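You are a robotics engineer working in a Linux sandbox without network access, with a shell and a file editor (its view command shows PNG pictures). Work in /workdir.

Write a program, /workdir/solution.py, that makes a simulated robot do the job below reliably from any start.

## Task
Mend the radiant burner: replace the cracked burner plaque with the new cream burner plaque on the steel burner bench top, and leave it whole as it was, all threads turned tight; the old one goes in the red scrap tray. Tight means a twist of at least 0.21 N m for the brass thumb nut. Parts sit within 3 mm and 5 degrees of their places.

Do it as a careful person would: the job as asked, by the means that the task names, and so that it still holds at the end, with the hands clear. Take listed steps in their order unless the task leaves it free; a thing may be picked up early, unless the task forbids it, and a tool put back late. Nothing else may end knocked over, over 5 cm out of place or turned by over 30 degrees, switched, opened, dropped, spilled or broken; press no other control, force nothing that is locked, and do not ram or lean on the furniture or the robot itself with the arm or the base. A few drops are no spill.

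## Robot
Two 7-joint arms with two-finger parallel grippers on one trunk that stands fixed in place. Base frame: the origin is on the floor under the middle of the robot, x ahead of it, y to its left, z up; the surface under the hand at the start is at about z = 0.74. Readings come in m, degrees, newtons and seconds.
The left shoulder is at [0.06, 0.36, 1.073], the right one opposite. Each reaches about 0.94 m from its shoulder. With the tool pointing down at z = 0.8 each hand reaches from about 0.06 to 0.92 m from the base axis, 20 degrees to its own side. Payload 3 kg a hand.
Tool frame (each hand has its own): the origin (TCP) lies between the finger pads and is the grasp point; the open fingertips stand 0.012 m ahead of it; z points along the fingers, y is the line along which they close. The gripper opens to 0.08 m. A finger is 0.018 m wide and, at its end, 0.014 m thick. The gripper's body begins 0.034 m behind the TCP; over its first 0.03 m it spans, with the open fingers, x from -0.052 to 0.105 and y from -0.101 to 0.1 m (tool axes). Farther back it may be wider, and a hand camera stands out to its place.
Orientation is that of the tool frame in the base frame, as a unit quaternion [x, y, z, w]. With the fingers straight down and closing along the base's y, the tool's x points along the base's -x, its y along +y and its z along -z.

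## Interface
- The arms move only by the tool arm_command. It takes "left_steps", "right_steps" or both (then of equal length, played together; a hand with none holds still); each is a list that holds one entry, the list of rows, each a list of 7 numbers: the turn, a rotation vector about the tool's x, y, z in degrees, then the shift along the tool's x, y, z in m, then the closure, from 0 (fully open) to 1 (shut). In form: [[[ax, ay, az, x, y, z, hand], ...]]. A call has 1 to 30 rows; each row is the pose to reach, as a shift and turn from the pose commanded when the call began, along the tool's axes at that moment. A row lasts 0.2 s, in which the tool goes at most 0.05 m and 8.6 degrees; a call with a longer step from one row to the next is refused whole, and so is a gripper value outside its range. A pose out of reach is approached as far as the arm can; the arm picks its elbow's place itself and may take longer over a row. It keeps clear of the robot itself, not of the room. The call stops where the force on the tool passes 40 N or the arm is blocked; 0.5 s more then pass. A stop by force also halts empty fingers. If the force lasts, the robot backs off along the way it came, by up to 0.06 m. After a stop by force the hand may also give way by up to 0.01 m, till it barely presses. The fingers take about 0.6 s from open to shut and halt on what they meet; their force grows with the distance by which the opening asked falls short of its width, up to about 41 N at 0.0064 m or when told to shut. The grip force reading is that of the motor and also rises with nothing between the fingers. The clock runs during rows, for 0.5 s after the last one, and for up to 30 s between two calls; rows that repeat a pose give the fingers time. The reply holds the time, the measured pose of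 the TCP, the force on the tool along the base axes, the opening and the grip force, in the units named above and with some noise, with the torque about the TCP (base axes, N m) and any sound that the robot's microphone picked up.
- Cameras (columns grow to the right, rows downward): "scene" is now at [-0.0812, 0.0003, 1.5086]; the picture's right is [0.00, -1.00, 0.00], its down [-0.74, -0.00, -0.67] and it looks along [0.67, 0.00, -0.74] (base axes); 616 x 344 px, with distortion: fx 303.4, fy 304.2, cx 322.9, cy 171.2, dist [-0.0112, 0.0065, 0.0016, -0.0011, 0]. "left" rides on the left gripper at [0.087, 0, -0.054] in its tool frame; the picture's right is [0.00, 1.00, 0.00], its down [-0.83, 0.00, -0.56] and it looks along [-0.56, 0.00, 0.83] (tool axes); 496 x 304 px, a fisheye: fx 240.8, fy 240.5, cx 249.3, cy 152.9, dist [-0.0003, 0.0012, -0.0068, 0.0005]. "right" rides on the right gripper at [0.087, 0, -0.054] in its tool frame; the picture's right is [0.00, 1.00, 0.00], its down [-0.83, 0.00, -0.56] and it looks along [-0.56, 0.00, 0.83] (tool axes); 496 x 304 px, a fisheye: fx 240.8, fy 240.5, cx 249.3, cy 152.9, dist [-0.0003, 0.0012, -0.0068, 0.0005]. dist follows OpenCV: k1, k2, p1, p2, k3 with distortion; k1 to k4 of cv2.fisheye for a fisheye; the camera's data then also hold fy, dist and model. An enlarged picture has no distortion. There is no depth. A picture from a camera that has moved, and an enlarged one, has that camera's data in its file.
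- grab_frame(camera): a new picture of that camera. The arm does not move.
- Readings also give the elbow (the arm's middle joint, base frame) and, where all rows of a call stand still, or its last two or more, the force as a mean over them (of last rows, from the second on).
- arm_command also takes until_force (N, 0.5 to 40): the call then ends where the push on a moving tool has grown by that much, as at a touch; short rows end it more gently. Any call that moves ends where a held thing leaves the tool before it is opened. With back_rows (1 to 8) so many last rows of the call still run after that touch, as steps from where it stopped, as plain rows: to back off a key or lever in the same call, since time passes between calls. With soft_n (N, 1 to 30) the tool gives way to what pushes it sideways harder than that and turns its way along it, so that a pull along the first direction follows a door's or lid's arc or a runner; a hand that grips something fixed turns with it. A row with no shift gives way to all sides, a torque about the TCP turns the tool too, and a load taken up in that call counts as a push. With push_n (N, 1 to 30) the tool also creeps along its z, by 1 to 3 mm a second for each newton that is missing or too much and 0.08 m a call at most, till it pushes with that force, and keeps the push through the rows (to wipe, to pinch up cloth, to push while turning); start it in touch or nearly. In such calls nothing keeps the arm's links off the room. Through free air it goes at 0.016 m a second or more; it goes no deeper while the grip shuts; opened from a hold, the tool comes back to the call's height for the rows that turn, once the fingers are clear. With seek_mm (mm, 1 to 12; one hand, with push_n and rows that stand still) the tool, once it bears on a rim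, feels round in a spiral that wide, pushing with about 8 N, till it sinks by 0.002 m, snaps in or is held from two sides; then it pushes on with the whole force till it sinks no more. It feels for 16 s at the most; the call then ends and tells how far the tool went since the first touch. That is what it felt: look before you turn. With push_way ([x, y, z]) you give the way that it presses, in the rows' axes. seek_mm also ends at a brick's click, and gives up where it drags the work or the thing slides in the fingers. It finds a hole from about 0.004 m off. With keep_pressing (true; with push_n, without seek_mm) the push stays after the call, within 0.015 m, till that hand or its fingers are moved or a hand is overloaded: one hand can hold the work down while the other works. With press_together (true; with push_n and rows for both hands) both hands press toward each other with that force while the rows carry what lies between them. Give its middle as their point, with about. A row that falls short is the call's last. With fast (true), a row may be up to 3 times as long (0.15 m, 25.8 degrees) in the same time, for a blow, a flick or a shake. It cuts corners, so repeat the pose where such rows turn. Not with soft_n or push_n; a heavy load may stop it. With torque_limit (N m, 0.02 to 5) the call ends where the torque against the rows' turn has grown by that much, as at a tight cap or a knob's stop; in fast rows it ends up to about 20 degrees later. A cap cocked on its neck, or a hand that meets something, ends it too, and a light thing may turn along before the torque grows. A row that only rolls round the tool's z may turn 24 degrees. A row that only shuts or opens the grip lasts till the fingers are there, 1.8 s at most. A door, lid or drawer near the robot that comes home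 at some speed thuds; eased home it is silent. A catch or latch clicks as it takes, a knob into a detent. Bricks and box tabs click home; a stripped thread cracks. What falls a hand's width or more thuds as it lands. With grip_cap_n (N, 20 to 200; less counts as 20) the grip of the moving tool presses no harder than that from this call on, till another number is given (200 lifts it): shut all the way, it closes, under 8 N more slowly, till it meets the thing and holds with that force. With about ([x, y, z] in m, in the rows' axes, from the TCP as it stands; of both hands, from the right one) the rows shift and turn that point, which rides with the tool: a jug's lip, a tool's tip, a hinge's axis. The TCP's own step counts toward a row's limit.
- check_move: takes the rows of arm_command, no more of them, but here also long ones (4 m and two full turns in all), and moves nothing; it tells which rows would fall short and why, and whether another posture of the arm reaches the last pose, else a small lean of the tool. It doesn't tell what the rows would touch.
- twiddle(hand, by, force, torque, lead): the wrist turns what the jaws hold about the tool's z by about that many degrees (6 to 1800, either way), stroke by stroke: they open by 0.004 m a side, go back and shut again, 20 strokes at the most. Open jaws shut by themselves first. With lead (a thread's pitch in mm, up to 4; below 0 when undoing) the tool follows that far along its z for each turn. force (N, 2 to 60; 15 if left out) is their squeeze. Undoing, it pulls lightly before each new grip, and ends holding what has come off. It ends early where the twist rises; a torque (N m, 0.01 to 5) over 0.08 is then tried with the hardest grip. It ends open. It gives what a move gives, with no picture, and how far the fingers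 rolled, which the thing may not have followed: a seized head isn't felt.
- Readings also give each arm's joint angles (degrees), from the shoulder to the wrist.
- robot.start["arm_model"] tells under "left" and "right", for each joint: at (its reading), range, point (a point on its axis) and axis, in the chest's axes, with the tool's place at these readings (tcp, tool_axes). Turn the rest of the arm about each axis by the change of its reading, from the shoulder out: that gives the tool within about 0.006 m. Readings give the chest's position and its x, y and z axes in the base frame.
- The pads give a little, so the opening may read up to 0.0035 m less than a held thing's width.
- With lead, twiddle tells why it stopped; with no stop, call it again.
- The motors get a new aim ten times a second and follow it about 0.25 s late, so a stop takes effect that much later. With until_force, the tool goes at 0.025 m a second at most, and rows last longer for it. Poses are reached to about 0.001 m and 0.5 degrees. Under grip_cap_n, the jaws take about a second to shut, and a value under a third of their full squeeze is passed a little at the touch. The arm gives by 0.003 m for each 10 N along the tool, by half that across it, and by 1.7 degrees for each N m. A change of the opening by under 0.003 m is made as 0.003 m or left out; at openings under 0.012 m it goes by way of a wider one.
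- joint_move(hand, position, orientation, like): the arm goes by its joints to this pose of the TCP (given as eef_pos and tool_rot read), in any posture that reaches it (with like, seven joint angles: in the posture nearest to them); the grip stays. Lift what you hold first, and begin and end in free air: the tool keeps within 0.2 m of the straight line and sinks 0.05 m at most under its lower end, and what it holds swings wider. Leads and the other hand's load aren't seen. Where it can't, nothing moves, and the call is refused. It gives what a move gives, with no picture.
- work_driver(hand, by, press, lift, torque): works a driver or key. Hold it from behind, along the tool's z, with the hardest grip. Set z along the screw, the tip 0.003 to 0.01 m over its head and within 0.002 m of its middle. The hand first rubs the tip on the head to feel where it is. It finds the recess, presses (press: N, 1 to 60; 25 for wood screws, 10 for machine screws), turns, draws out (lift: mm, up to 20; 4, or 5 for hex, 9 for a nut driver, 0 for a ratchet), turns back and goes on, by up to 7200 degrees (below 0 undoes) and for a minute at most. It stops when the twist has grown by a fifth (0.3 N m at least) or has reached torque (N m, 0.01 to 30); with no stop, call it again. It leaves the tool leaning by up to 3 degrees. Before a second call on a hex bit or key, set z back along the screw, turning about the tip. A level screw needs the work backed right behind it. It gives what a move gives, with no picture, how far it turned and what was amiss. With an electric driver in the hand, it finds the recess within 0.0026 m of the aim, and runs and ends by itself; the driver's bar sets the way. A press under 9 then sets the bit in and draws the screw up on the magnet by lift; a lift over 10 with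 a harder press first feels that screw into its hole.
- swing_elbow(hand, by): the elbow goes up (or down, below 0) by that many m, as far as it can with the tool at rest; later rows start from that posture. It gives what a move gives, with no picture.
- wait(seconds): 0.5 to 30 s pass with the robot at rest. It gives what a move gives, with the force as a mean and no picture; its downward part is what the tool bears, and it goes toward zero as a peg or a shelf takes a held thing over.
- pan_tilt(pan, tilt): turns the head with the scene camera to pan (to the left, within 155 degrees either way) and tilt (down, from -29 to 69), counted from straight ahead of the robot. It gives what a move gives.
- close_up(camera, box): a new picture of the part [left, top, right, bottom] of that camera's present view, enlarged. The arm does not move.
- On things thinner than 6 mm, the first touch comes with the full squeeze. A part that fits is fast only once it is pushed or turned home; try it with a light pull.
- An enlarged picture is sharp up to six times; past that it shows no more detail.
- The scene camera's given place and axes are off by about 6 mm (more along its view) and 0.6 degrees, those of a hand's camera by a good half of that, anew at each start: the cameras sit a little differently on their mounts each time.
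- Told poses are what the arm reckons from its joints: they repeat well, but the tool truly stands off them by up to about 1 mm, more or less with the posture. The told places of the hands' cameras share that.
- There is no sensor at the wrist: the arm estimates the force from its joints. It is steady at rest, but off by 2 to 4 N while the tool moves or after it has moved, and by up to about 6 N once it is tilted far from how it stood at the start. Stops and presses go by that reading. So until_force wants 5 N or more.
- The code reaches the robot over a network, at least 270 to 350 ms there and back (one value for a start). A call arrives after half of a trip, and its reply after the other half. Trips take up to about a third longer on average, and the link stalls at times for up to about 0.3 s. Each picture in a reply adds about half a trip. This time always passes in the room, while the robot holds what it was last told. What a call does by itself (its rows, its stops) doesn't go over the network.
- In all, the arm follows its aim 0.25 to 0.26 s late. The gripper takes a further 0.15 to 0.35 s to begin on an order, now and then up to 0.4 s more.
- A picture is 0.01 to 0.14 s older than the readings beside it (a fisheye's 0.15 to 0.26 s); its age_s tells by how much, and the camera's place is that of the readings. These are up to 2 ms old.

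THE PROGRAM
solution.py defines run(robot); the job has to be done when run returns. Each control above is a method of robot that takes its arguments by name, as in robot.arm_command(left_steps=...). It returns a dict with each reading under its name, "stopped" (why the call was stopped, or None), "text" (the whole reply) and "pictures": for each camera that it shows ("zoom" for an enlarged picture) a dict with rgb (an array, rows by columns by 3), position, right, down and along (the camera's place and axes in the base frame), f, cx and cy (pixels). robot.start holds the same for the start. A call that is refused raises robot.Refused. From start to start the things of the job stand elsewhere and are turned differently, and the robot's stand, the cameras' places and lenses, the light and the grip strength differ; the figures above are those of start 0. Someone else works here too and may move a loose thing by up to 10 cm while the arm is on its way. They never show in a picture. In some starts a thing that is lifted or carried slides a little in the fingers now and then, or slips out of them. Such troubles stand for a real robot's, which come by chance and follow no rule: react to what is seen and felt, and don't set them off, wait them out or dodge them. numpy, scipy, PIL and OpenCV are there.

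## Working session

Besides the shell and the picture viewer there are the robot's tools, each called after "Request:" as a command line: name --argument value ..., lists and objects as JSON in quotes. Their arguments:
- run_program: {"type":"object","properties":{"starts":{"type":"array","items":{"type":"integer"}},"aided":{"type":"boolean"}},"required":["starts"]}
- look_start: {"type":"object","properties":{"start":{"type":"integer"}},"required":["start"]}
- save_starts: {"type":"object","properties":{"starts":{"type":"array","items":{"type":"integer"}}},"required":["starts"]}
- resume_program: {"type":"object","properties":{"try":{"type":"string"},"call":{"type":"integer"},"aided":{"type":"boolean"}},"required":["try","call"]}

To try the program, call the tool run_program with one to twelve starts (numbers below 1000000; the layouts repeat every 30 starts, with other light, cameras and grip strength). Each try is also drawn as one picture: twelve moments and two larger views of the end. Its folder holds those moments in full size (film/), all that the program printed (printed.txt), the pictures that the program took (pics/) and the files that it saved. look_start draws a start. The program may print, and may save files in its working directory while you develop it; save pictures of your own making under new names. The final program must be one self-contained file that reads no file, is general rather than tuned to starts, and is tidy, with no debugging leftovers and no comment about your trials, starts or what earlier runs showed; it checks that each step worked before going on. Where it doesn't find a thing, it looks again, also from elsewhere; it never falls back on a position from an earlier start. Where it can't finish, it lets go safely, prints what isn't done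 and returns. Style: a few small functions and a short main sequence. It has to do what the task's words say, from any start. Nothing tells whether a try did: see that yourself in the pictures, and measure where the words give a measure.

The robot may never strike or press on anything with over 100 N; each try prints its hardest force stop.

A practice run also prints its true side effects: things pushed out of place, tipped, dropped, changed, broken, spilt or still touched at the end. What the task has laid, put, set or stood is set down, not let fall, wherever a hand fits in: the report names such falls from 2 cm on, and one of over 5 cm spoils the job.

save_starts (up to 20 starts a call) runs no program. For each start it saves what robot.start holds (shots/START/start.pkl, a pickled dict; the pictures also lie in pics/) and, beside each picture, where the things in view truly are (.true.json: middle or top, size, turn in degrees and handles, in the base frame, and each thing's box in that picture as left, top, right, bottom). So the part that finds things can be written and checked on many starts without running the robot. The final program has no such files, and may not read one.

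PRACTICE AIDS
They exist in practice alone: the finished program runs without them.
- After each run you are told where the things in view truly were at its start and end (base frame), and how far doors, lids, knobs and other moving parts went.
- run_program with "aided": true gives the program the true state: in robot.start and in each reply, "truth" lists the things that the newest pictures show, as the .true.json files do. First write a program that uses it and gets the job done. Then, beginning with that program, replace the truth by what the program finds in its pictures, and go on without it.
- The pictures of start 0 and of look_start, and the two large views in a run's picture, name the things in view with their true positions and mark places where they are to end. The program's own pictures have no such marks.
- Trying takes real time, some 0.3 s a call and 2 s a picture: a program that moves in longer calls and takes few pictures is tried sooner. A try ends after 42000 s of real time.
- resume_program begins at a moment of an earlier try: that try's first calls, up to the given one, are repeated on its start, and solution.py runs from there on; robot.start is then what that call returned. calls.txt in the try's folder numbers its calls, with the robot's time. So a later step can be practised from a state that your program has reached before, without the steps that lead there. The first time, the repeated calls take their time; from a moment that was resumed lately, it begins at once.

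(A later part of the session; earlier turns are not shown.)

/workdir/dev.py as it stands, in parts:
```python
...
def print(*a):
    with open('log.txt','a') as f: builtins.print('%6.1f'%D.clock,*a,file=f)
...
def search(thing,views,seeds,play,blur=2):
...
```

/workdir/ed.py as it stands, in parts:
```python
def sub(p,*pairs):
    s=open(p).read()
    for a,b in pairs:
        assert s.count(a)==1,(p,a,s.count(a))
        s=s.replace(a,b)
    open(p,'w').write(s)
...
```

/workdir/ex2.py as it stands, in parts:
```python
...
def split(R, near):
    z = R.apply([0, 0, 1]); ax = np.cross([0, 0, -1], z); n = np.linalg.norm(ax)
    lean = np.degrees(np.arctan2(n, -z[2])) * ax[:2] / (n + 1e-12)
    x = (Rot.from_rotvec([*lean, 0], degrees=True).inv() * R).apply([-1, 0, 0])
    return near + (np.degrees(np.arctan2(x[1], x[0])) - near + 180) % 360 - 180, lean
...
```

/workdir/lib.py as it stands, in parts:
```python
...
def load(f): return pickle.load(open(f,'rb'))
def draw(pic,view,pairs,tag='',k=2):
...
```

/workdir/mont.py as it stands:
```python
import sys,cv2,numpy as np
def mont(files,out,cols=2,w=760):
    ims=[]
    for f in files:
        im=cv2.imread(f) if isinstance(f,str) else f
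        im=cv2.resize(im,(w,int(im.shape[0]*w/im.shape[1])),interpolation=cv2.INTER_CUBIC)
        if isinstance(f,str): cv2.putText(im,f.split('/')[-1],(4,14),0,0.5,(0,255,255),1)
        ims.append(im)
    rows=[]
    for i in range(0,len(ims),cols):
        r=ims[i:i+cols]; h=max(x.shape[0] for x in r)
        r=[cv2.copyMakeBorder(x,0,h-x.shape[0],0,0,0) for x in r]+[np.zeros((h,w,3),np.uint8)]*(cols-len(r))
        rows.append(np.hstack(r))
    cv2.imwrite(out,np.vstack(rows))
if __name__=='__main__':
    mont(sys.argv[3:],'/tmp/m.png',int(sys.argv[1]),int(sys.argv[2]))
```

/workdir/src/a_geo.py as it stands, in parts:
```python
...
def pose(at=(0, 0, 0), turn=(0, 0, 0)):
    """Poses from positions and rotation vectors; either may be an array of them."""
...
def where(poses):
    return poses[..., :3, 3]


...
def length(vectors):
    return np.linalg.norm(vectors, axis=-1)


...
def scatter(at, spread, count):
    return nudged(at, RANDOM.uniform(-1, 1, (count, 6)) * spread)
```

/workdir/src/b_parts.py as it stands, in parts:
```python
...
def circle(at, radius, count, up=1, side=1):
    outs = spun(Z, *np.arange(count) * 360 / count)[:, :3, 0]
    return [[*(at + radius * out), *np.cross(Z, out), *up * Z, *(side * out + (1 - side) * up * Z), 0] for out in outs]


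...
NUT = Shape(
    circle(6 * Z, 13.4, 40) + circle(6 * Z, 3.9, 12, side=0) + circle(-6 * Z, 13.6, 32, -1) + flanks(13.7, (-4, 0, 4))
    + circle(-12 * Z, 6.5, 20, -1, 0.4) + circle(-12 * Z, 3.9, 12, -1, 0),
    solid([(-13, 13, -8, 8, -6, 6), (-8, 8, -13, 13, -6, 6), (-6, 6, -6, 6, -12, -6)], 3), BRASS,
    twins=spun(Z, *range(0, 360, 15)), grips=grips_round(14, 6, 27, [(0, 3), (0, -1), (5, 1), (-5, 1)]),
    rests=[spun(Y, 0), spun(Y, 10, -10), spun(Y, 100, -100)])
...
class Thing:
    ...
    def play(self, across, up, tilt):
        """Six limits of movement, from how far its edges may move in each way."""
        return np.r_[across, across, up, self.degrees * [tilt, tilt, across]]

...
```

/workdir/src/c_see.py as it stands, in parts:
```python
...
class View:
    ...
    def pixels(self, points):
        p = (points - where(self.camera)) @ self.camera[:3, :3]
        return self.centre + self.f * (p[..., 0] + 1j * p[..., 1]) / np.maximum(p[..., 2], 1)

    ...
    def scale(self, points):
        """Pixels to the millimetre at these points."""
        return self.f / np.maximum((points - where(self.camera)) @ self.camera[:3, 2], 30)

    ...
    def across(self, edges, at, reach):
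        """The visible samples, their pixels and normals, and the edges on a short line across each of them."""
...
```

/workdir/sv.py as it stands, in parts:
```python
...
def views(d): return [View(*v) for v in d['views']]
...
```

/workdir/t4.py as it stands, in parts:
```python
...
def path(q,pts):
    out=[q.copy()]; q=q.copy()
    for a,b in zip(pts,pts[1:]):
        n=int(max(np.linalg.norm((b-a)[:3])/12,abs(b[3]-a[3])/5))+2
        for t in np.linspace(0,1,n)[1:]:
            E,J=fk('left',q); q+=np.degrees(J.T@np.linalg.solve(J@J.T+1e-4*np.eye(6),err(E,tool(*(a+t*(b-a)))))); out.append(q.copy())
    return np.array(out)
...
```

```bash
cd /workdir; cat src/f_job.py; cat mk.sh dev.py ed.py sm.py sv.py
```

```text
# ---------------------------------------------------------------- the job
# Each step looks first. It returns True if it finds its work done, and else works towards it.

class Job(Bench):
    def seat(self, along, height):
        """The pose of a place on the line between the studs."""
        a, b = (where(stud.at) for stud in self.studs)
        x, y, _ = b + (a - b) * (along - STUDS[1]) / (STUDS[0] - STUDS[1])
        return pose([x, y, BENCH + height], np.degrees(np.arctan2(a[1] - b[1], a[0] - b[0])) * Z)

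    def spot(self, view, name, shape, at, spread):
        thing = Thing(name, shape)
        thing.at, support = search(thing, [view], scatter(at, spread, 600000), thing.play(3, 0, 0), 3)
        if support < 0.35 * shape.sure:
            raise Mishap(f'the {name} does not show')
        view.blank([thing])
        self.things.append(thing)
        return thing

    def survey(self):
        self.things = []
        view = self.overview(next(self.pans))
        middle, facing = np.array([600, 0, BENCH]), -90 * Z
        self.burner = burner = self.spot(view, 'burner', BURNER, pose(middle, facing), [350, 480, 0, 0, 0, 60])
        self.studs = [Thing('stud', STUD, burner.at @ pose([x, 0, STUD_TIP])) for x in STUDS]
        self.nuts = [Thing('thumb nut', NUT, self.seat(x, NUT_TIGHT)) for x in STUDS]
        self.frame = Thing('frame', FRAME, self.seat(0, FRAME_SEAT))
        plaques = [Thing('plaque', PLAQUE, self.seat(x, PLAQUE_SEAT)) for x in POCKETS]
        cracked = np.argmin(view.tint(np.float32(CREAM[0]), np.array([where(plaque.at) + 9 * Z for plaque in plaques])))
        self.pocket = POCKETS[cracked]
        self.old = plaques[cracked] = Thing('cracked plaque', PLAQUE._replace(tint=DARK), plaques[cracked].at)
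        self.things += [*self.studs, *self.nuts, self.frame, *plaques]
        view.blank(self.things)
        self.spot(view, 'leaflet', LEAFLET, burner.at @ pose(150 * Y), [100, 250, 0, 0, 0, 25])
        self.tray = self.spot(view, 'scrap tray', TRAY, pose(middle), [350, 480, 0, 0, 0, 90])
        self.new = self.spot(view, 'new plaque', PLAQUE, pose(middle + 9 * Z), [350, 480, 0, 0, 0, 90])
        self.loose = [self.tray, self.new]
        return True

    def take_bearings(self):
        """Calibrates the hands' cameras, and corrects the survey by where they see the nuts."""
        for hand in self.hands:
            if not self.calibrate(hand, min(self.nuts, key=lambda nut: length(where(nut.at)[:2] - hand.shoulder))):
                return False
        if not all(self.inspect(nut, nut.at, 25) for nut in self.nuts):
            return False
        for stud, nut in zip(self.studs, self.nuts):
            stud.at = pose(where(nut.at) + (STUD_TIP - NUT_TIGHT) * Z)
        correction = self.seat(0, 0) @ inv(self.burner.at)
        for thing in self.things:
            if thing not in self.studs + self.nuts:
                thing.at = correction @ thing.at
        return True

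    def straddle(self, nut, yaw):
        """Puts the open fingers of the nearer hand round a nut that is on its stud."""
        hand = self.nearest_hand(where(nut.at))
        target = pose(where(nut.at) + 3 * Z, (hand.heading(where(nut.at)) + yaw) * Z) @ DOWN
        self.travel(hand, target @ BACK, 40)
        hand.go(target @ BACK)
        if hand.feel(target, force=8) > 3:
            raise Mishap('the fingers do not get round the thumb nut')
        hand.settle(target)
        return hand

    def stroke(self, hand, by, **options):
        """Grips the nut, turns it, lets go and swings back. Tells whether the turn went all the way."""
        start = hand.yaw(hand.at)
        hand.jaws(SHUT)
        if abs(hand.width - 27) > 3.5:
            raise Mishap('the fingers have not got the thumb nut')
        free = hand.screw(by, **options)
        hand.jaws(38)
        hand.screw(hand.yaw(hand.at) - start)
        return free

    def leave(self, hand, nut):
        nut.at = pose([*where(nut.at)[:2], hand.at[2, 3] - 3])
        hand.go(hand.at @ BACK, 10)

    def unscrew(self, nut):
        self.locate(nut)
        if length(where(nut.at)[:2] - where(self.studs[self.nuts.index(nut)].at)[:2]) > 5:
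            return True
        hand = self.straddle(nut, -STROKE / 2)
        for _ in range(2 + max(0, round((BENCH + NUT_LOOSE - nut.at[2, 3]) / PITCH * 360 / STROKE))):
            self.stroke(hand, -STROKE)
        hand.jaws(SHUT)
        start = hand.at
        free = hand.feel(raised(start, 6), 1.5, 8) < 1.5
        hand.feel(start)
        hand.jaws(38)
        self.leave(hand, nut)
        return free

    def park(self, thing, near):
        self.locate(thing)
        if thing.tilt() < 5 and thing.at[2, 3] + thing.edges[:, 2].min() < BENCH + 3:
            return True
        self.carry(thing, self.plan_rest(thing, place(self.burner.at, np.array([near]))[0]))
        return False

    def scrap(self, thing):
        self.locate(self.tray)
        self.locate(thing)
        if (abs(where(inv(self.tray.at) @ thing.at)) < [55, 40, 36]).all():
            return True
        goals = (pose([*where(self.tray.at)[:2], BENCH + 13]) @ pose(turn=turn_of(self.tray.at) * Z) @ spun(Z, 90, 80, 100, 0, 15, -15))
        goals = (goals[:, None] @ thing.shape.twins).reshape(-1, 4, 4)
        self.carry(thing, self.plan(thing, goals, where(self.tray.at)) or self.plan_rest(thing, where(self.tray.at)))
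        return False

    def fit(self, thing, along, height, sink=0):
        self.locate(thing)
        seat = self.seat(along, height)
        miss = where(thing.at) - where(seat)
        if length(miss[:2]) < 3 and -2 - sink < miss[2] < 2 and thing.tilt() < 4:
            return True
        plan = self.plan(thing, seat @ thing.shape.twins, where(seat))
        if plan:
            for stud in self.studs:
                if length(where(stud.at) - where(seat)) < 200:
                    self.inspect(stud, stud.at, 4, plan.hand) or self.inspect(stud, stud.at, 12, plan.hand)
            plan = plan._replace(goal=self.seat(along, height) @ inv(seat) @ plan.goal)
        self.carry(thing, plan or self.plan_rest(thing, where(seat)))
        return False

    def run_down(self, nut, along):
        """Screws a nut on nearly to the frame. Tightened alone, it would tip the frame up at the other end."""
        if not self.fit(nut, along, NUT_LOOSE, NUT_LOOSE - NUT_TIGHT):
            return False
        gap = min(nut.at[2, 3] - BENCH, NUT_LOOSE) - NUT_TIGHT
        if gap < 2:
            return True
        hand = self.straddle(nut, STROKE / 2)
        for _ in range(int((gap - 0.3) / PITCH * 360 / STROKE)):
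            self.stroke(hand, STROKE, torque_limit=TWIST)
        self.leave(hand, nut)
        return False

    def tighten(self, nut):
        self.locate(nut)
        hand, stops = self.straddle(nut, 40), 0
        for _ in range(20):
            stops = 0 if self.stroke(hand, 80, torque_limit=TWIST) else stops + 1
            if stops == 4:
                break
        self.leave(hand, nut)
        return stops == 4 and self.inspect(nut, nut.at, 5) and nut.at[2, 3] < BENCH + NUT_TIGHT + 2

    def persist(self, step):
        for _ in range(10):
            try:
                if step():
                    return
            except (Mishap, self.robot.Refused) as mishap:
                print(f'Trying again: {mishap}.')
                self.let_go()
        raise Unfinished('it failed ten times')


def run(robot):
    job = Job(robot)
    job.pans = iter([0, 15, -15] * 4)
    steps = [
        ('find the things', job.survey),
        ('measure the burner', job.take_bearings),
        ('undo the first nut', lambda: job.unscrew(job.nuts[0])),
        ('set the first nut aside', lambda: job.park(job.nuts[0], [250, -110, 0])),
        ('undo the second nut', lambda: job.unscrew(job.nuts[1])),
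        ('set the second nut aside', lambda: job.park(job.nuts[1], [-270, -110, 0])),
        ('lift the frame off', lambda: job.park(job.frame, [-job.pocket / 2, -150, 0])),
        ('put the cracked plaque in the tray', lambda: job.scrap(job.old)),
        ('fit the new plaque', lambda: job.fit(job.new, job.pocket, PLAQUE_SEAT)),
        ('put the frame back', lambda: job.fit(job.frame, 0, FRAME_SEAT)),
        ('screw the first nut on', lambda: job.run_down(job.nuts[0], STUDS[0])),
        ('screw the second nut on', lambda: job.run_down(job.nuts[1], STUDS[1])),
        ('tighten the first nut', lambda: job.tighten(job.nuts[0])),
        ('tighten the second nut', lambda: job.tighten(job.nuts[1]))]
    try:
        while steps:
            job.persist(steps[0][1])
            steps.pop(0)
        print('The burner is mended.')
    except Unfinished as why:
        print(f'Stopped because {why}. Not done: ' + '; '.join(name for name, _ in steps) + '.')
    job.persist(lambda: job.make_room() or True)
#!/bin/sh
# mk.sh [extra dev files]: builds solution.py
cd /workdir; cat src/[a-z]_*.py "$@" > solution.py; python -c "compile(open('/workdir/solution.py').read(),'s','exec')"; wc -l solution.py


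# ======== development wrapper
import builtins, pickle, time, traceback, os
class D: n=0; q={}; reply=None; truth={}; robot=None; clock=0; save=True; t0=time.time()
def print(*a):
    with open('log.txt','a') as f: builtins.print('%6.1f'%D.clock,*a,file=f)
def r1(x,k=1): return str(np.round(np.array(x,float),k).tolist()).replace(' ','')
def yaw_of(at): return np.degrees(np.arctan2(at[1,0],at[0,0]))
def short(t):
    import re
    t=re.sub(r' \((left|right) hand\)','',t)
    for a,b in (('the force on the tool changed by as much as','TOUCH'),('stopped in row','stop r'),('the ',''),('tool ','')): t=t.replace(a,b)
    return t[:t.index('TOUCH')+5] if 'TOUCH' in t and '/' not in t else t[:200]
class Spy:
    def __init__(s,robot): s.r=robot; s.start=robot.start; s.Refused=robot.Refused
    def __getattr__(s,k):
        def f(**kw):
            try: r=getattr(s.r,k)(**kw)
            except s.Refused as e: print('REFUSED',k,e); raise
            D.clock=r.get('clock',D.clock); D.reply=r
            if r.get('truth'): D.truth=r['truth']
            o={a:b for a,b in kw.items() if 'steps' not in a}
            extra=[l for l in r['text'].split('\n') if not l.startswith(('chest','head','left_','right_','clock','left joints','right joints','stops so'))]
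            if k=='arm_command':
                side='left' if 'left_steps' in kw else 'right'
                with open('moves.txt','a') as g: builtins.print('%6.1f'%D.clock,side[0],len(kw[side+'_steps'][0]),o,r1(1000*np.array(r[side+'_eef_pos'])),r[side+'_tool_rot'],r[side+'_width'],r[side+'_contact_force'],r[side+'_wrist_torque'],r1(r[side+'_joint angles'],0),extra,file=g)
                if extra: print('   |',side[0],' '.join('%s=%s'%(a[:5],b) for a,b in o.items() if a!='push_way'),r1(1000*np.array(r[side+'_eef_pos'])),'F',r1(r[side+'_contact_force'],0),'Tz',r[side+'_wrist_torque'][2],short(' / '.join(extra)))
            if k=='joint_move': print('   JM',kw['hand'][0],r1(D.q.get(kw['hand'],0),0),'->',r1(r[kw['hand']+'_joint angles'],0),short(' / '.join(extra)))
            D.q={h:r[h+'_joint angles'] for h in ('left','right')} if 'left_joint angles' in r else D.q
            if k=='check_move' and 'every row is in reach' not in r['text']: print('   check:',r['text'][:200].replace('\n',' '))
            return r
        return f
_View=View.__init__
def vinit(s,picture,grey,mount=np.eye(4)):
    _View(s,picture,grey,mount); s.raw=(picture,grey,mount)
View.__init__=vinit
_search=search
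KEY={'thumb nut':'nut','frame':'frame','cracked plaque':'cracked','new plaque':'cream','scrap tray':'tray','burner':'frame','stud':'body'}
def true_of(thing,at):
    out=[]
    for t in D.truth or []:
        if KEY.get(thing.name,'??') in t['name']:
            c=1000*np.array(t.get('centre',t.get('top')),float); R=pose(turn=t['yaw']*Z)[:3,:3]
            if thing.name=='stud': out+=[(c+R@[36+x,0,38.5],t) for x in (162,-162)]
            else: out.append((c-at[:3,:3]@{'thumb nut':[0,0,-3],'frame':[0,0,15.5],'scrap tray':[0,0,4],'burner':[0,0,73.5]}.get(thing.name,[0,0,0]),t))
    return min(out,key=lambda o:length(o[0]-where(at))) if out else (None,None)
def search(thing,views,seeds,play,blur=2):
    import sys; t0=time.time(); at,s=_search(thing,views,seeds,play,blur); D.n+=1; who=sys._getframe(1).f_code.co_name
    msg='none'
    if at is not None:
        c,t=true_of(thing,at)
        msg='%s yaw %.1f tilt %.1f'%(r1(where(at)),yaw_of(at),np.degrees(np.arccos(np.clip(at[2,2],-1,1))))
        if t: msg+=' | err %s yaw %s tilt %s'%(r1(where(at)-c),t['yaw'],t.get('tilt'))
    print('  S%03d'%D.n,who,thing.name,'%.2f'%s,msg,'%.0fs'%(time.time()-t0))
    if D.save: pickle.dump(dict(name=thing.name,who=who,views=[v.raw for v in views],at=at,s=s,was=thing.at,truth=D.truth,things=[(t.name,t.at) for t in D.job.things]),open('s%03d.pkl'%D.n,'wb'))
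    return at,s
def wrap(cls,name,after):
    f=getattr(cls,name)
    def g(s,*a,**k):
        r=f(s,*a,**k); after(s,r,*a,**k); return r
    setattr(cls,name,g)
wrap(Bench,'__init__',lambda s,r,*a:setattr(D,'job',s))
wrap(Bench,'calibrate',lambda s,r,h,n:print('CAL',h.side,r,r1(where(h.mount),2),r1(turn_of(h.mount),2)))
wrap(Bench,'plan',lambda s,p,t,*a:print('PLAN',t.name,p and ('%.1f %s take %s yaw %.0f lean %.0f put %s yaw %.0f lean %.0f'%(p.cost,p.hand.side,*[v for q in (p.take@p.grip.tool,p.goal@p.grip.tool) for v in (r1(where(q),0),p.hand.yaw(q),np.degrees(np.arccos(np.clip(-q[2,2],-1,1))))]))))
wrap(Bench,'pick_up',lambda s,r,h,t,g:print('PICKED',t.name,'w %.1f'%h.width))
wrap(Bench,'put_down',lambda s,r,h,goal:print('PUT',r,r1(where(h.held.at)-where(goal))))
for _n in ('unscrew','park','scrap','fit','run_down','tighten'): wrap(Job,_n,lambda s,r,t,*a,_n=_n:print('STEP',_n,t.name,r,'real %.0f'%(time.time()-D.t0)))
_run=run
def run(robot):
    try: _run(Spy(robot))
    except Exception: print(traceback.format_exc())
    builtins.print(''.join(l for l in open('log.txt') if any(k in l for k in ('Trying','Stopped','mended','Error')))[-200:])
def sub(p,*pairs):
    s=open(p).read()
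    for a,b in pairs:
        assert s.count(a)==1,(p,a,s.count(a))
        s=s.replace(a,b)
    open(p,'w').write(s)
def between(p,a,b,new):
    s=open(p).read(); i=s.index(a); j=s.index(b,i) if b else len(s); open(p,'w').write(s[:i]+new+s[j:])
import sys,glob,re,collections
for d in sorted(glob.glob('/workdir/runs/%s_*'%sys.argv[1]),key=lambda d:int(d.split('start')[1])):
    try: L=open(d+'/log.txt').read().split('\n')
    except: continue
    ev=[]
    for l in L:
        t=l[:7].strip().split('.')[0]
        if 'Trying' in l: ev.append(t+':'+l.split('again: ')[1].replace('the ','').replace('slipped out of fingers.','SLIP')[:46])
        elif 'PUT False' in l: ev.append(t+':putfail')
        elif 'Error' in l or 'Stopped' in l or 'mended' in l: ev.append(t+':'+l[7:110])
        elif 'seek_' in l: ev.append('seek')
    out=[]
    for e in ev:
        k=e.split(':',1)[-1]
        if out and out[-1][1]==k: out[-1][2]+=1
        else: out.append([e,k,1])
    print(d.split('start')[1],'|',' ; '.join(e+('*%d'%n if n>1 else '') for e,k,n in out)[:int(sys.argv[2]) if len(sys.argv)>2 else 500])
from lib import *
import sys
SH={'thumb nut':NUT,'frame':FRAME,'cracked plaque':PLAQUE._replace(tint=DARK),'new plaque':PLAQUE,'scrap tray':TRAY,'stud':STUD,'burner':BURNER,'leaflet':LEAFLET}
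def views(d): return [View(*v) for v in d['views']]
if __name__=='__main__':
    ims=[]
    for a in sys.argv[3:]:
        raw=a.endswith('r'); a=a.rstrip('r'); run,s,n=a.split(':'); d=load('runs/%s_start%s/s%03d.pkl'%(run,s,int(n))); t=Thing(d['name'],SH[d['name']])
        for v,r in zip(views(d),d['views']): ims.append(draw(r[0],v,[] if raw else [(t.edges,d['at'])],'%s %.2f'%(a,d['s'])))
    w=int(sys.argv[2]); c=int(sys.argv[1])
    ims=[cv2.resize(im,(w,int(w*im.shape[0]/im.shape[1])),interpolation=cv2.INTER_AREA) for im in ims]
    h=max(im.shape[0] for im in ims); ims=[np.pad(im,((0,h-im.shape[0]),(0,0),(0,0))) for im in ims]; ims+=[ims[0]*0]*(-len(ims)%c)
    cv2.imwrite('/tmp/m.png',np.vstack([np.hstack(ims[k:k+c]) for k in range(0,len(ims),c)]))
```

```bash
cd /workdir; cat lib.py t9.py; ls runs | tr '\n' ' ' | cut -c1-1500; du -sh runs; df -h /workdir | tail -1; nproc; grep -n "thumb nut" runs/022_start80/log.txt | cut -c1-170 | tail -60
```

```text
import glob,pickle,time
exec(''.join(open(f).read() for f in sorted(glob.glob('/workdir/src/[a-z]_*.py'))))
from mont import mont
def load(f): return pickle.load(open(f,'rb'))
def draw(pic,view,pairs,tag='',k=2):
    im=cv2.resize(pic['rgb'][...,::-1].copy(),None,fx=k,fy=k,interpolation=cv2.INTER_CUBIC)
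    for edges,at in pairs:
        if at is None: continue
        px,n,seen=view.project(edges,at); w=view.match(edges,at,0.4)[3]
        for p,q,ww in zip(px[seen],n[seen],w):
            a=(p+0.5+0.5j)*k-0.5-0.5j; t=1j*q*2
            cv2.line(im,(int((a-t).real*16),int((a-t).imag*16)),(int((a+t).real*16),int((a+t).imag*16)),(0,255,0) if ww>0.5 else (255,0,255),1,cv2.LINE_AA,4)
    cv2.putText(im,tag,(6,28),0,0.8,(0,255,255),2)
    return im
def truth(d,key,near=None):
    ts=[t for t in d['truth'] if key in t['name']]
    c=lambda t:1000*np.array(t.get('centre',t.get('top')))
    t=ts[0] if near is None else min(ts,key=lambda t:length(c(t)[:2]-near[:2]))
    return c(t),t['yaw'],t.get('tilt',0)
def yaw_of(at): return np.degrees(np.arctan2(at[1,0],at[0,0]))
from sv import *
import re
flip=pose(turn=180*X)
out=[]
for run in sorted(glob.glob('runs/019_start71')+glob.glob('runs/022_start8[03]')+glob.glob('runs/022_start7[24]')):
    for l in open(run+'/log.txt'):
        m=re.search(r' S(\d+) (inspect|near|check_hold) thumb nut \d\.\d\d .*err (\[.*?\]) yaw \S+ tilt (\S+)',l)
        if m and length(np.array(eval(m[3])))<8:
            d=load(run+'/s%s.pkl'%m[1]); t=Thing(d['name'],NUT); vs=views(d)
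            a=d['at'] if d['at'][2,2]>0 else d['at']@flip
            r=[search(t,vs,scatter(g,t.play(2,2,1),500),t.play(1.5,1.5,1.5))[1] for g in (a,a@flip)]
            out.append((m[2],int(m[4])//30*30,round(r[0],2),round(r[1],2)))
import collections
g=collections.defaultdict(list)
for w,t,a,b in out: g[(w,t)].append((a,b))
for k,v in sorted(g.items()):
    v=np.array(v); print(k,len(v),'up',v[:,0].min(),np.median(v[:,0]),'flip',v[:,1].min(),np.median(v[:,1]),'up-flip range',(v[:,0]-v[:,1]).min().round(2),(v[:,0]-v[:,1]).max().round(2))
002_start1 004_start1 005_start1 006_start1 007_start1 008_start1 009_start1 010_start1 011_start1 012_start1 013_start1 014_start14 014_start2 014_start7 015_start14 015_start2 015_start7 016_start30 016_start31 016_start33 016_start35 016_start36 016_start38 016_start39 016_start40 016_start41 016_start42 016_start43 016_start45 017_start0 017_start10 017_start15 018_start35 019_start60 019_start61 019_start62 019_start63 019_start64 019_start65 019_start66 019_start67 019_start68 019_start69 019_start70 019_start71 020_start63 020_start69 020_start71 021_start69 021_start71 022_start72 022_start73 022_start74 022_start75 022_start76 022_start77 022_start78 022_start79 022_start80 022_start81 022_start82 022_start83 
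4.3G	runs
/dev/vda        252G  5.7G   76G   7% /
2
132:1185.2   S066 near thumb nut 0.56 [451.8,-42.1,746.2] yaw -11.6 tilt 4.5 | err [0.6,0.8,-5.8] yaw -166.0 tilt 180 0s
133:1198.1   S067 inspect thumb nut 0.51 [452.5,-42.7,746.5] yaw -16.8 tilt 1.1 | err [1.5,0.3,-5.5] yaw -166.0 tilt 180 0s
135:1209.2 PLAN thumb nut 5.8 right take [452.0,-43.0,754.0] yaw 43 lean 1 put [627.0,-21.0,827.0] yaw 45 lean 0
138:1242.0   S069 pick_up thumb nut 0.00 none 0s
139:1242.0 Trying again: the thumb nut is no longer where it was.
140:1252.9   S070 inspect thumb nut 0.00 none 0s
141:1272.8   S071 near thumb nut 0.54 [484.1,13.9,746.4] yaw -153.9 tilt 0.8 | err [0.1,0.8,-5.6] yaw -171.0 tilt 180 0s
142:1293.6   S072 inspect thumb nut 0.56 [484.7,13.7,746.2] yaw -143.1 tilt 0.6 | err [0.7,0.7,-5.8] yaw -171.0 tilt 180 1s
144:1305.9 PLAN thumb nut 6.0 right take [485.0,14.0,753.0] yaw 37 lean 1 put [627.0,-21.0,827.0] yaw 30 lean 0
147:1339.1   S074 pick_up thumb nut 0.56 [485.0,13.3,746.2] yaw 15.3 tilt 0.6 | err [1.0,0.3,-5.8] yaw -171.0 tilt 180 0s
149:1347.7 PICKED thumb nut w 26.9
150:1352.0   S075 check_hold thumb nut 0.46 [628.4,-20.6,861.5] yaw 33.0 tilt 1.0 | err [1.4,0.5,-6.5] yaw -171.0 tilt 179 0s
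152:1368.0 STEP fit thumb nut False real 934
153:1368.0 STEP run_down thumb nut False real 934
154:1375.5   S076 inspect thumb nut 0.47 [627.4,-20.8,808.3] yaw -28.9 tilt 1.5 | err [1.4,0.3,-5.7] yaw -173.0 tilt 180 0s
155:1375.5 PLAN thumb nut 30.6 right take [624.0,-20.0,817.0] yaw 165 lean 50 put [624.0,-20.0,829.0] yaw 165 lean 50
157:1392.1   S078 pick_up thumb nut 0.71 [627.1,-20.3,808.2] yaw 168.8 tilt 1.2 | err [1.1,0.7,-5.8] yaw -173.0 tilt 180 0s
158:1400.6 PICKED thumb nut w 26.5
159:1403.5   S079 check_hold thumb nut 0.70 [626.8,-20.5,862.5] yaw 168.8 tilt 2.5 | err [0.9,1.6,-5.5] yaw -177.0 tilt 179 0s
161:1420.5 STEP fit thumb nut False real 981
162:1420.5 STEP run_down thumb nut False real 981
163:1434.0   S080 inspect thumb nut 0.42 [627.2,-20.8,808.2] yaw 108.4 tilt 2.5 | err [1.3,0.3,-5.8] yaw 176.0 tilt 180 0s
165:1445.0 PLAN thumb nut 30.7 right take [624.0,-20.0,817.0] yaw 167 lean 51 put [623.0,-21.0,829.0] yaw 165 lean 50
168:1479.2   S082 pick_up thumb nut 0.70 [627.0,-20.1,808.3] yaw -175.0 tilt 2.5 | err [1.1,0.9,-5.7] yaw 176.0 tilt 180 0s
169:1487.6 PICKED thumb nut w 26.9
170:1490.5   S083 check_hold thumb nut 0.66 [626.3,-21.7,863.8] yaw 170.8 tilt 6.7 | err [1.2,-0.0,-4.2] yaw 171.0 tilt 178 0s
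173:1507.2 STEP fit thumb nut False real 1039
174:1507.2 STEP run_down thumb nut False real 1039
176:1535.2   S084 inspect thumb nut 0.47 [627.9,-20.3,808.5] yaw -166.2 tilt 3.2 | err [1.0,0.8,-5.5] yaw 165.0 tilt 180 0s
177:1535.2 PLAN thumb nut None
179:1546.2 PLAN thumb nut None
180:1546.2 PLAN thumb nut None
181:1546.2 PLAN thumb nut None
182:1546.2 Trying again: there is no way to take hold of the thumb nut.
183:1557.5   S086 inspect thumb nut 0.43 [628.1,-20.1,808.1] yaw -130.6 tilt 2.6 | err [1.2,1.0,-5.9] yaw 165.0 tilt 180 0s
184:1557.5 PLAN thumb nut 30.8 right take [625.0,-21.0,817.0] yaw 183 lean 51 put [623.0,-22.0,829.0] yaw 180 lean 50
186:1576.5   S088 pick_up thumb nut 0.73 [627.5,-19.8,808.2] yaw 174.3 tilt 1.8 | err [0.5,1.3,-5.8] yaw 165.0 tilt 180 0s
187:1585.1 PICKED thumb nut w 26.5
188:1588.2   S089 check_hold thumb nut 0.69 [626.0,-20.7,861.4] yaw -168.2 tilt 1.7 | err [0.9,1.4,-5.6] yaw 162.0 tilt 178 0s
192:1610.8 STEP fit thumb nut False real 1116
193:1610.8 STEP run_down thumb nut False real 1116
194:1624.5   S090 inspect thumb nut 0.47 [627.6,-20.3,808.5] yaw -176.9 tilt 1.9 | err [0.7,0.8,-5.5] yaw 165.0 tilt 180 0s
195:1624.5 PLAN thumb nut 30.7 right take [624.0,-21.0,818.0] yaw 182 lean 51 put [624.0,-22.0,829.0] yaw 180 lean 50
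197:1643.7   S092 pick_up thumb nut 0.70 [627.0,-19.9,808.8] yaw 173.5 tilt 1.8 | err [0.0,1.2,-5.2] yaw 165.0 tilt 180 0s
198:1652.4 PICKED thumb nut w 26.5
199:1655.5   S093 check_hold thumb nut 0.65 [626.7,-20.7,862.3] yaw -173.0 tilt 2.6 | err [0.8,1.5,-4.7] yaw 160.0 tilt 178 0s
203:1678.8 STEP fit thumb nut False real 1171
204:1678.8 STEP run_down thumb nut False real 1171
205:1692.9   S094 inspect thumb nut 0.42 [627.2,-20.3,808.2] yaw -107.7 tilt 2.4 | err [1.3,0.8,-5.8] yaw 154.0 tilt 180 0s
206:1692.9 PLAN thumb nut None
208:1703.4 PLAN thumb nut None
209:1703.4 PLAN thumb nut None
210:1703.4 PLAN thumb nut None
211:1703.4 Trying again: there is no way to take hold of the thumb nut.
212:1716.7   S096 inspect thumb nut 0.46 [627.3,-20.5,808.0] yaw -137.2 tilt 1.2 | err [1.3,0.5,-6.0] yaw 154.0 tilt 180 0s
213:1716.7 PLAN thumb nut None
215:1726.5 PLAN thumb nut None
216:1726.5 PLAN thumb nut None
217:1726.5 PLAN thumb nut None
218:1726.5 Trying again: there is no way to take hold of the thumb nut.
```

```bash
cd /workdir; cat > t10.py <<'E'
from sv import *
flip=pose(turn=180*X)
ims=[]
for n in (67,72,74,78):
    d=load('runs/022_start80/s%03d.pkl'%n); t=Thing(d['name'],NUT); vs=views(d)
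    at,s=search(t,vs,scatter(d['at']@flip,t.play(1,1,1),500),t.play(1.5,1.5,1.5))
    print(n,d['s'],s,where(at),where(d['at']))
    for v,r in zip(vs,d['views']):
        for pairs in ([],[(t.edges,at)]):
            im=draw(r[0],v,pairs,'',2); p=v.pixels(where(at)[None])[0]*2; h=int(2*22*v.scale(where(at)[None])[0])
            im=cv2.getRectSubPix(im,(2*h,2*h),(p.real,p.imag)); ims.append(cv2.resize(im,(400,400)))
ims=ims[:12]
cv2.imwrite('/tmp/m.png',np.vstack([np.hstack(ims[k:k+4]) for k in range(0,len(ims),4)]))
E
python t10.py
```

```text
67 0.511289760293665 0.5101175111912144 [452.4523143  -42.70395511 746.19546755] [452.48816541 -42.69811055 746.53783589]
72 0.5630067947463884 0.5088904413777139 [484.68937749  13.69192856 745.96344874] [484.73163231  13.70072583 746.20103772]
74 0.555603952505827 0.5681852280403372 [484.7312783   13.09580438 746.57994984] [485.01188624  13.33225788 746.24320583]
78 0.7079552009460526 0.4137023784117149 [627.10429654 -19.94322431 808.72554387] [627.13240711 -20.3486639  808.22562509]
```

View /tmp/m.png

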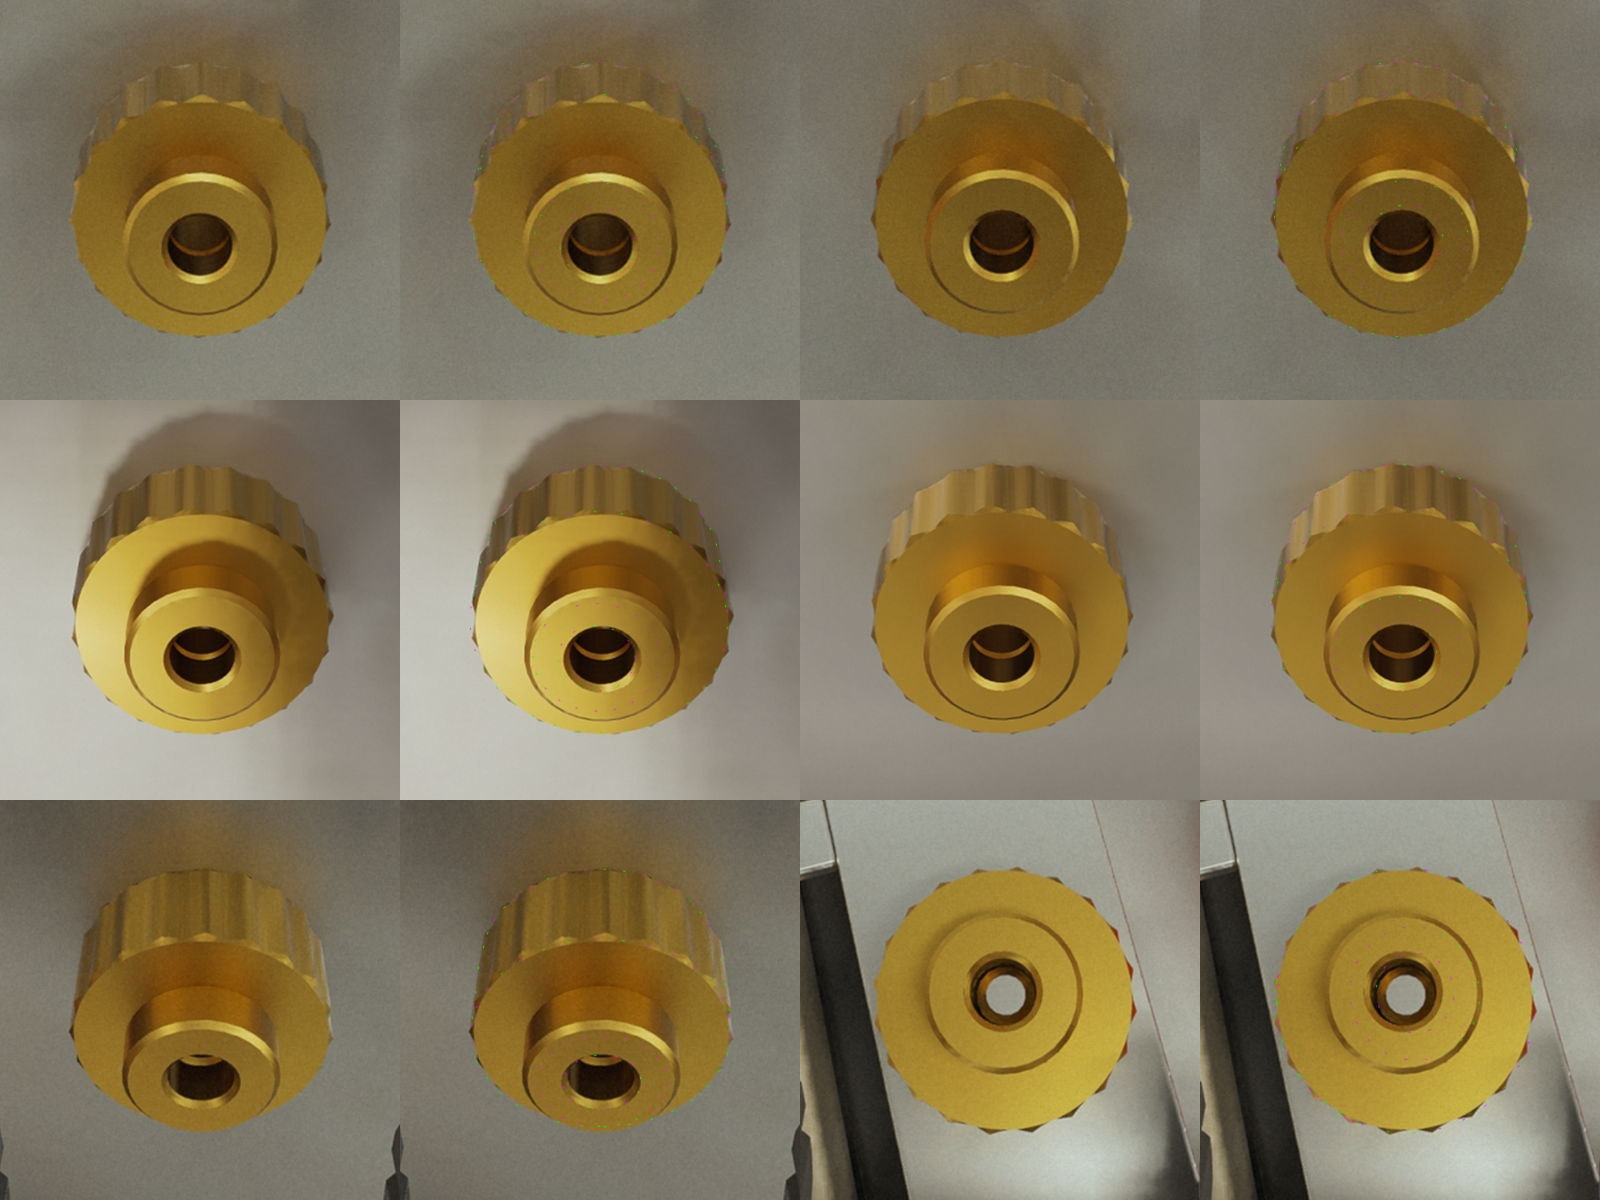

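```bash
cd /workdir; cat > t10.py <<'E'
from sv import *
import re
flip=pose(turn=180*X)
cases=[]
for run in sorted(glob.glob('runs/019_start71')+glob.glob('runs/022_start8[03]')+glob.glob('runs/022_start7[24]')+glob.glob('runs/02[01]_start71')):
    for l in open(run+'/log.txt'):
        m=re.search(r' S(\d+) (inspect) thumb nut \d\.\d\d .*err (\[.*?\]) yaw \S+ tilt (\S+)',l)
        if m and length(np.array(eval(m[3])))<8 and int(m[4])>170:
            d=load(run+'/s%s.pkl'%m[1]); t=Thing(d['name'],NUT); vs=views(d)
            a=d['at'] if d['at'][2,2]<0 else d['at']@flip
            at,s=search(t,vs,scatter(a,t.play(1,1,1),500),t.play(1.5,1.5,1.5)); cases.append((vs,at))
print(len(cases))
def hit(vs,e,at):
    out=[]
    for v in vs:
        _,_,normal,_,found,near=v.across(np.array(e),at,0.15); out.append(np.clip(2*((found.real-abs(found.imag))*near).max(1),0,1).mean())
    return np.mean(out)
for name,zs,rs in (('collar',(-13,-12.5,-12,-11.5,-11),np.arange(6.8,8.5,0.2)),('bore',(-12.5,-12,-11.5,-11),np.arange(2.9,4.4,0.2)),('knurl',(-6.5,-6,-5.5,-5),np.arange(12.8,14.1,0.2))):
    print(name,np.round(rs,1))
    for z in zs: print(z,np.round([np.mean([hit(vs,circle(z*Z,r,24,-1,0),at) for vs,at in cases]) for r in rs],2))
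E
python t10.py
```

```text
9
collar [6.8 7.  7.2 7.4 7.6 7.8 8.  8.2 8.4]
-13 [0.31 0.38 0.45 0.52 0.53 0.48 0.4  0.31 0.25]
-12.5 [0.27 0.32 0.38 0.47 0.52 0.5  0.43 0.35 0.25]
-12 [0.26 0.28 0.34 0.4  0.46 0.48 0.44 0.38 0.3 ]
-11.5 [0.25 0.29 0.33 0.34 0.35 0.38 0.4  0.37 0.32]
-11 [0.26 0.3  0.3  0.28 0.27 0.28 0.32 0.33 0.33]
bore [2.9 3.1 3.3 3.5 3.7 3.9 4.1 4.3]
-12.5 [0.37 0.4  0.43 0.45 0.4  0.34 0.3  0.26]
-12 [0.33 0.35 0.38 0.43 0.42 0.35 0.27 0.23]
-11.5 [0.28 0.28 0.28 0.31 0.38 0.37 0.29 0.2 ]
-11 [0.23 0.21 0.18 0.19 0.26 0.33 0.31 0.25]
knurl [12.8 13.  13.2 13.4 13.6 13.8 14. ]
-6.5 [0.2  0.38 0.51 0.54 0.48 0.32 0.17]
-6 [0.16 0.23 0.36 0.48 0.52 0.45 0.29]
-5.5 [0.15 0.16 0.21 0.33 0.46 0.49 0.43]
-5 [0.15 0.14 0.16 0.22 0.32 0.43 0.45]
```

```bash
cd /workdir; cat > /tmp/e.py <<'E'
import sys; sys.path.insert(0,'/workdir')
from ed import *
sub('src/b_parts.py',("circle(-6 * Z, 13.6, 32, -1)","circle(-6.2 * Z, 13.5, 32, -1)"),
("circle(-12 * Z, 6.5, 20, -1, 0.4) + circle(-12 * Z, 3.9, 12, -1, 0)","circle(-12.2 * Z, 7.6, 28, -1, 0.4) + circle(-12.2 * Z, 3.5, 12, -1, 0)"),
("(-6, 6, -6, 6, -12, -6)","(-7, 7, -7, 7, -12, -6)"))
E
python /tmp/e.py; time python t9.py
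```

```text
('check_hold', 0) 19 up 0.5 0.61 flip 0.28 0.45 up-flip range 0.08 0.28
('check_hold', 150) 5 up 0.37 0.67 flip 0.65 0.72 up-flip range -0.28 -0.01
('inspect', 0) 83 up 0.48 0.57 flip 0.24 0.38 up-flip range 0.14 0.38
('inspect', 90) 10 up 0.21 0.24 flip 0.19 0.235 up-flip range -0.34 0.05
('inspect', 180) 9 up 0.43 0.47 flip 0.53 0.59 up-flip range -0.15 -0.07
('near', 0) 1 up 0.64 0.64 flip 0.4 0.4 up-flip range 0.24 0.24
('near', 90) 10 up 0.21 0.23 flip 0.19 0.22999999999999998 up-flip range -0.05 0.08
('near', 180) 2 up 0.54 0.545 flip 0.57 0.595 up-flip range -0.07 -0.03
real	1m36.051s
user	1m35.392s
sys	0m0.233s
```

```bash
cd /workdir; grep -n " frame\|Trying\|PUT" runs/022_start79/log.txt | cut -c1-150 | head -50; cat t7.py | head -40
```

```text
48: 464.5 PUT True [0.7,0.3,-0.5]
66: 733.5 PUT True [0.3,0.2,-0.0]
70: 757.0   S039 inspect frame 0.51 [624.7,142.1,796.6] yaw -89.7 tilt 0.1 | err [0.6,1.1,-0.9] yaw -90.0 tilt 0 0s
75: 798.5 PLAN frame 3.5 left take [625.0,142.0,823.0] yaw -90 lean 0 put [465.0,201.0,766.0] yaw -75 lean 0
76: 806.0   S042 pick_up frame 0.55 [624.7,141.8,797.2] yaw -89.7 tilt 0.7 | err [0.5,0.8,-0.3] yaw -90.0 tilt 0 0s
77: 814.6 PICKED frame w 12.0
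78: 820.1   S043 check_hold frame 0.56 [465.3,201.7,782.9] yaw -75.0 tilt 0.4 | err [0.4,0.6,-0.6] yaw -75.0 tilt 0 0s
80: 832.8 PUT True [-0.0,-0.3,-0.2]
81: 836.2 STEP park frame False real 615
82: 846.0   S044 inspect frame 0.51 [465.0,201.8,740.0] yaw -74.9 tilt 0.1 | err [-0.0,0.8,0.5] yaw -75.0 tilt 0 0s
83: 846.0 STEP park frame True real 622
93: 934.0 PUT True [1.2,0.5,-0.1]
105:1011.9 PUT True [0.5,0.2,0.8]
109:1049.2   S056 inspect frame 0.50 [465.3,201.4,740.0] yaw -74.8 tilt 0.2 | err [0.3,0.4,0.5] yaw -75.0 tilt 0 0s
110:1049.2 PLAN frame 3.3 left take [465.0,201.0,766.0] yaw -75 lean 0 put [625.0,142.0,824.0] yaw -90 lean 0
113:1076.8   S059 pick_up frame 0.29 [463.3,209.0,739.5] yaw -75.0 tilt 0.2 | err [-1.7,7.9,0.0] yaw -75.0 tilt 0 0s
114:1085.3 PICKED frame w 12.0
115:1089.9   S060 check_hold frame 0.25 [625.1,143.1,839.3] yaw -89.3 tilt 0.7 | err [0.3,8.1,-1.2] yaw -89.0 tilt 0 0s
119:1123.1   S061 check_hold frame 0.37 [621.4,143.1,840.4] yaw -89.6 tilt 0.9 | err [0.4,8.3,-1.1] yaw -90.0 tilt 1 0s
123:1156.2   S062 check_hold frame 0.48 [625.3,144.3,840.5] yaw -88.8 tilt 0.9 | err [0.1,8.4,0.0] yaw -89.0 tilt 1 0s
127:1189.2   S063 check_hold frame 0.37 [622.0,141.9,839.8] yaw -89.4 tilt 0.1 | err [-0.0,8.9,-0.7] yaw -90.0 tilt 0 0s
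131:1222.2 PUT False [-1.4,1.2,41.9]
132:1226.6   S064 check_hold frame 0.43 [466.3,201.2,783.0] yaw -75.0 tilt 0.3 | err [-1.8,8.1,-0.5] yaw -75.0 tilt 1 0s
134:1239.4 PUT True [-0.2,-0.0,-0.5]
135:1243.4 STEP fit frame False real 936
136:1253.0   S065 inspect frame 0.54 [466.7,193.5,739.6] yaw -74.5 tilt 0.2 | err [-0.3,0.5,0.1] yaw -75.0 tilt 0 0s
137:1253.0 PLAN frame 3.1 left take [467.0,193.0,766.0] yaw -75 lean 0 put [625.0,142.0,824.0] yaw -90 lean 0
140:1280.9   S068 pick_up frame 0.53 [466.9,193.3,739.5] yaw -74.7 tilt 1.1 | err [0.2,0.4,0.0] yaw -75.0 tilt 0 0s
141:1289.3 PICKED frame w 11.7
142:1293.8   S069 check_hold frame 0.51 [625.3,143.4,840.5] yaw -89.6 tilt 1.0 | err [0.1,0.4,-1.0] yaw -90.0 tilt 1 0s
144:1307.4 PUT True [0.4,0.2,-0.5]
145:1310.5 STEP fit frame False real 987
146:1320.1   S070 inspect frame 0.45 [624.6,142.6,797.7] yaw -89.7 tilt 0.5 | err [-0.3,0.6,0.2] yaw -90.0 tilt 0 0s
147:1320.1 STEP fit frame True real 994
157:1407.2 PUT True [0.1,0.2,-0.9]
173:1604.4 PUT True [-0.0,0.1,-0.7]
from sv import *
import re,collections
rows=collections.defaultdict(list)
for run in sorted(glob.glob('runs/019_*')):
    for l in open(run+'/log.txt'):
        m=re.search(r' S(\d+) (spot|calibrate|inspect) (.*?) (\d\.\d\d) ',l)
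        if m and (m[2]!='inspect' or m[3]=='stud'):
            d=load(run+'/s%s.pkl'%m[1]); t=Thing(d['name'],SH[d['name']])
            rows[(m[2],m[3])].append((d['s'],np.mean([v.support(t.edges,d['at']) for v in views(d)])))
for k in rows:
    r=np.array(rows[k]); print(k,len(r),np.round(np.percentile(r,[0,10,50,100],axis=0).T,2).tolist())
```

```bash
cd /workdir; cat > st.py <<'E'
# statistics of fits per (who, thing) over runs
import sys,glob,re,collections,numpy as np
g=collections.defaultdict(list)
for run in sys.argv[1:]:
  for d in glob.glob('runs/%s_*'%run):
    for l in open(d+'/log.txt'):
        m=re.search(r' S(\d+) (\w+) ([a-z ]+) (\d\.\d\d) .*tilt (\S+) \| err (\[.*?\]) yaw \S+ tilt (\S+)',l)
        if m and m[2] in ('inspect','pick_up','check_hold'): g[(m[2],m[3])].append((float(m[4]),*eval(m[6]),d.split('/')[1]+':'+m[1]))
for k,v in sorted(g.items()):
    a=np.array([x[:4] for x in v]); e=np.linalg.norm(a[:,1:],axis=1)
    print(k,len(v),'sup %.2f %.2f %.2f'%tuple(np.percentile(a[:,0],[0,10,50])),'err med %.1f p90 %.1f'%tuple(np.percentile(e,[50,90])),'worst',[(v[i][4].replace('_start',':'),v[i][0],round(float(e[i]),1)) for i in np.argsort(-e)[:4]])
E
python st.py 022
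```

```text
('check_hold', 'cracked plaque') 13 sup 0.63 0.64 0.65 err med 1.2 p90 1.7 worst [('022:75:048', 0.71, 1.8), ('022:79:048', 0.69, 1.7), ('022:81:048', 0.71, 1.7), ('022:80:048', 0.65, 1.6)]
('check_hold', 'frame') 30 sup 0.25 0.34 0.48 err med 1.0 p90 8.3 worst [('022:79:063', 0.37, 8.9), ('022:79:062', 0.48, 8.4), ('022:79:061', 0.37, 8.4), ('022:79:064', 0.43, 8.3)]
('check_hold', 'new plaque') 12 sup 0.55 0.59 0.65 err med 1.1 p90 1.7 worst [('022:79:054', 0.65, 1.7), ('022:80:054', 0.55, 1.7), ('022:78:054', 0.67, 1.6), ('022:75:054', 0.65, 1.5)]
('check_hold', 'thumb nut') 51 sup 0.46 0.55 0.61 err med 1.2 p90 2.2 worst [('022:80:075', 0.46, 6.7), ('022:80:089', 0.69, 5.8), ('022:80:079', 0.7, 5.8), ('022:80:093', 0.65, 5.0)]
('inspect', 'cracked plaque') 26 sup 0.31 0.41 0.55 err med 1.2 p90 2.3 worst [('022:73:046', 0.31, 4.2), ('022:80:046', 0.42, 3.1), ('022:79:050', 0.61, 2.4), ('022:72:046', 0.53, 2.3)]
('inspect', 'frame') 54 sup 0.06 0.42 0.50 err med 1.4 p90 2.4 worst [('022:82:060', 0.06, 106.2), ('022:78:060', 0.13, 14.3), ('022:81:061', 0.46, 3.3), ('022:81:066', 0.42, 2.8)]
('inspect', 'new plaque') 64 sup 0.44 0.50 0.60 err med 1.1 p90 1.9 worst [('022:78:028', 0.5, 4.1), ('022:79:035', 0.6, 2.1), ('022:79:028', 0.49, 2.1), ('022:79:041', 0.5, 2.0)]
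('inspect', 'scrap tray') 68 sup 0.48 0.57 0.62 err med 1.7 p90 2.2 worst [('022:76:040', 0.65, 3.5), ('022:75:027', 0.65, 2.5), ('022:80:040', 0.68, 2.4), ('022:75:040', 0.59, 2.4)]
('inspect', 'stud') 75 sup 0.22 0.32 0.40 err med 1.3 p90 2.5 worst [('022:80:091', 0.33, 5.9), ('022:80:081', 0.22, 5.9), ('022:80:087', 0.3, 5.8), ('022:80:077', 0.3, 5.7)]
('inspect', 'thumb nut') 227 sup 0.17 0.51 0.57 err med 0.9 p90 1.9 worst [('022:83:041', 0.17, 13.3), ('022:83:055', 0.24, 6.4), ('022:83:039', 0.21, 6.3), ('022:80:096', 0.46, 6.2)]
('pick_up', 'cracked plaque') 13 sup 0.37 0.39 0.57 err med 1.4 p90 3.2 worst [('022:73:047', 0.41, 4.2), ('022:80:047', 0.37, 3.5), ('022:79:047', 0.57, 2.3), ('022:75:047', 0.57, 2.1)]
('pick_up', 'frame') 28 sup 0.25 0.39 0.52 err med 1.1 p90 2.8 worst [('022:79:059', 0.29, 8.1), ('022:81:059', 0.34, 4.9), ('022:81:064', 0.48, 3.0), ('022:73:042', 0.41, 2.8)]
('pick_up', 'new plaque') 13 sup 0.53 0.56 0.64 err med 0.8 p90 1.7 worst [('022:75:053', 0.6, 2.0), ('022:79:053', 0.56, 1.7), ('022:81:053', 0.68, 1.6), ('022:72:053', 0.7, 1.6)]
('pick_up', 'thumb nut') 53 sup 0.56 0.59 0.63 err med 0.9 p90 2.1 worst [('022:80:088', 0.73, 6.0), ('022:80:078', 0.71, 5.9), ('022:80:074', 0.56, 5.9), ('022:80:082', 0.7, 5.9)]
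```

```bash
cd /workdir; python sv.py 3 520 022:79:59 022:79:60 022:79:62 022:79:68 022:79:69 022:81:59
```

```text
(no output)
```

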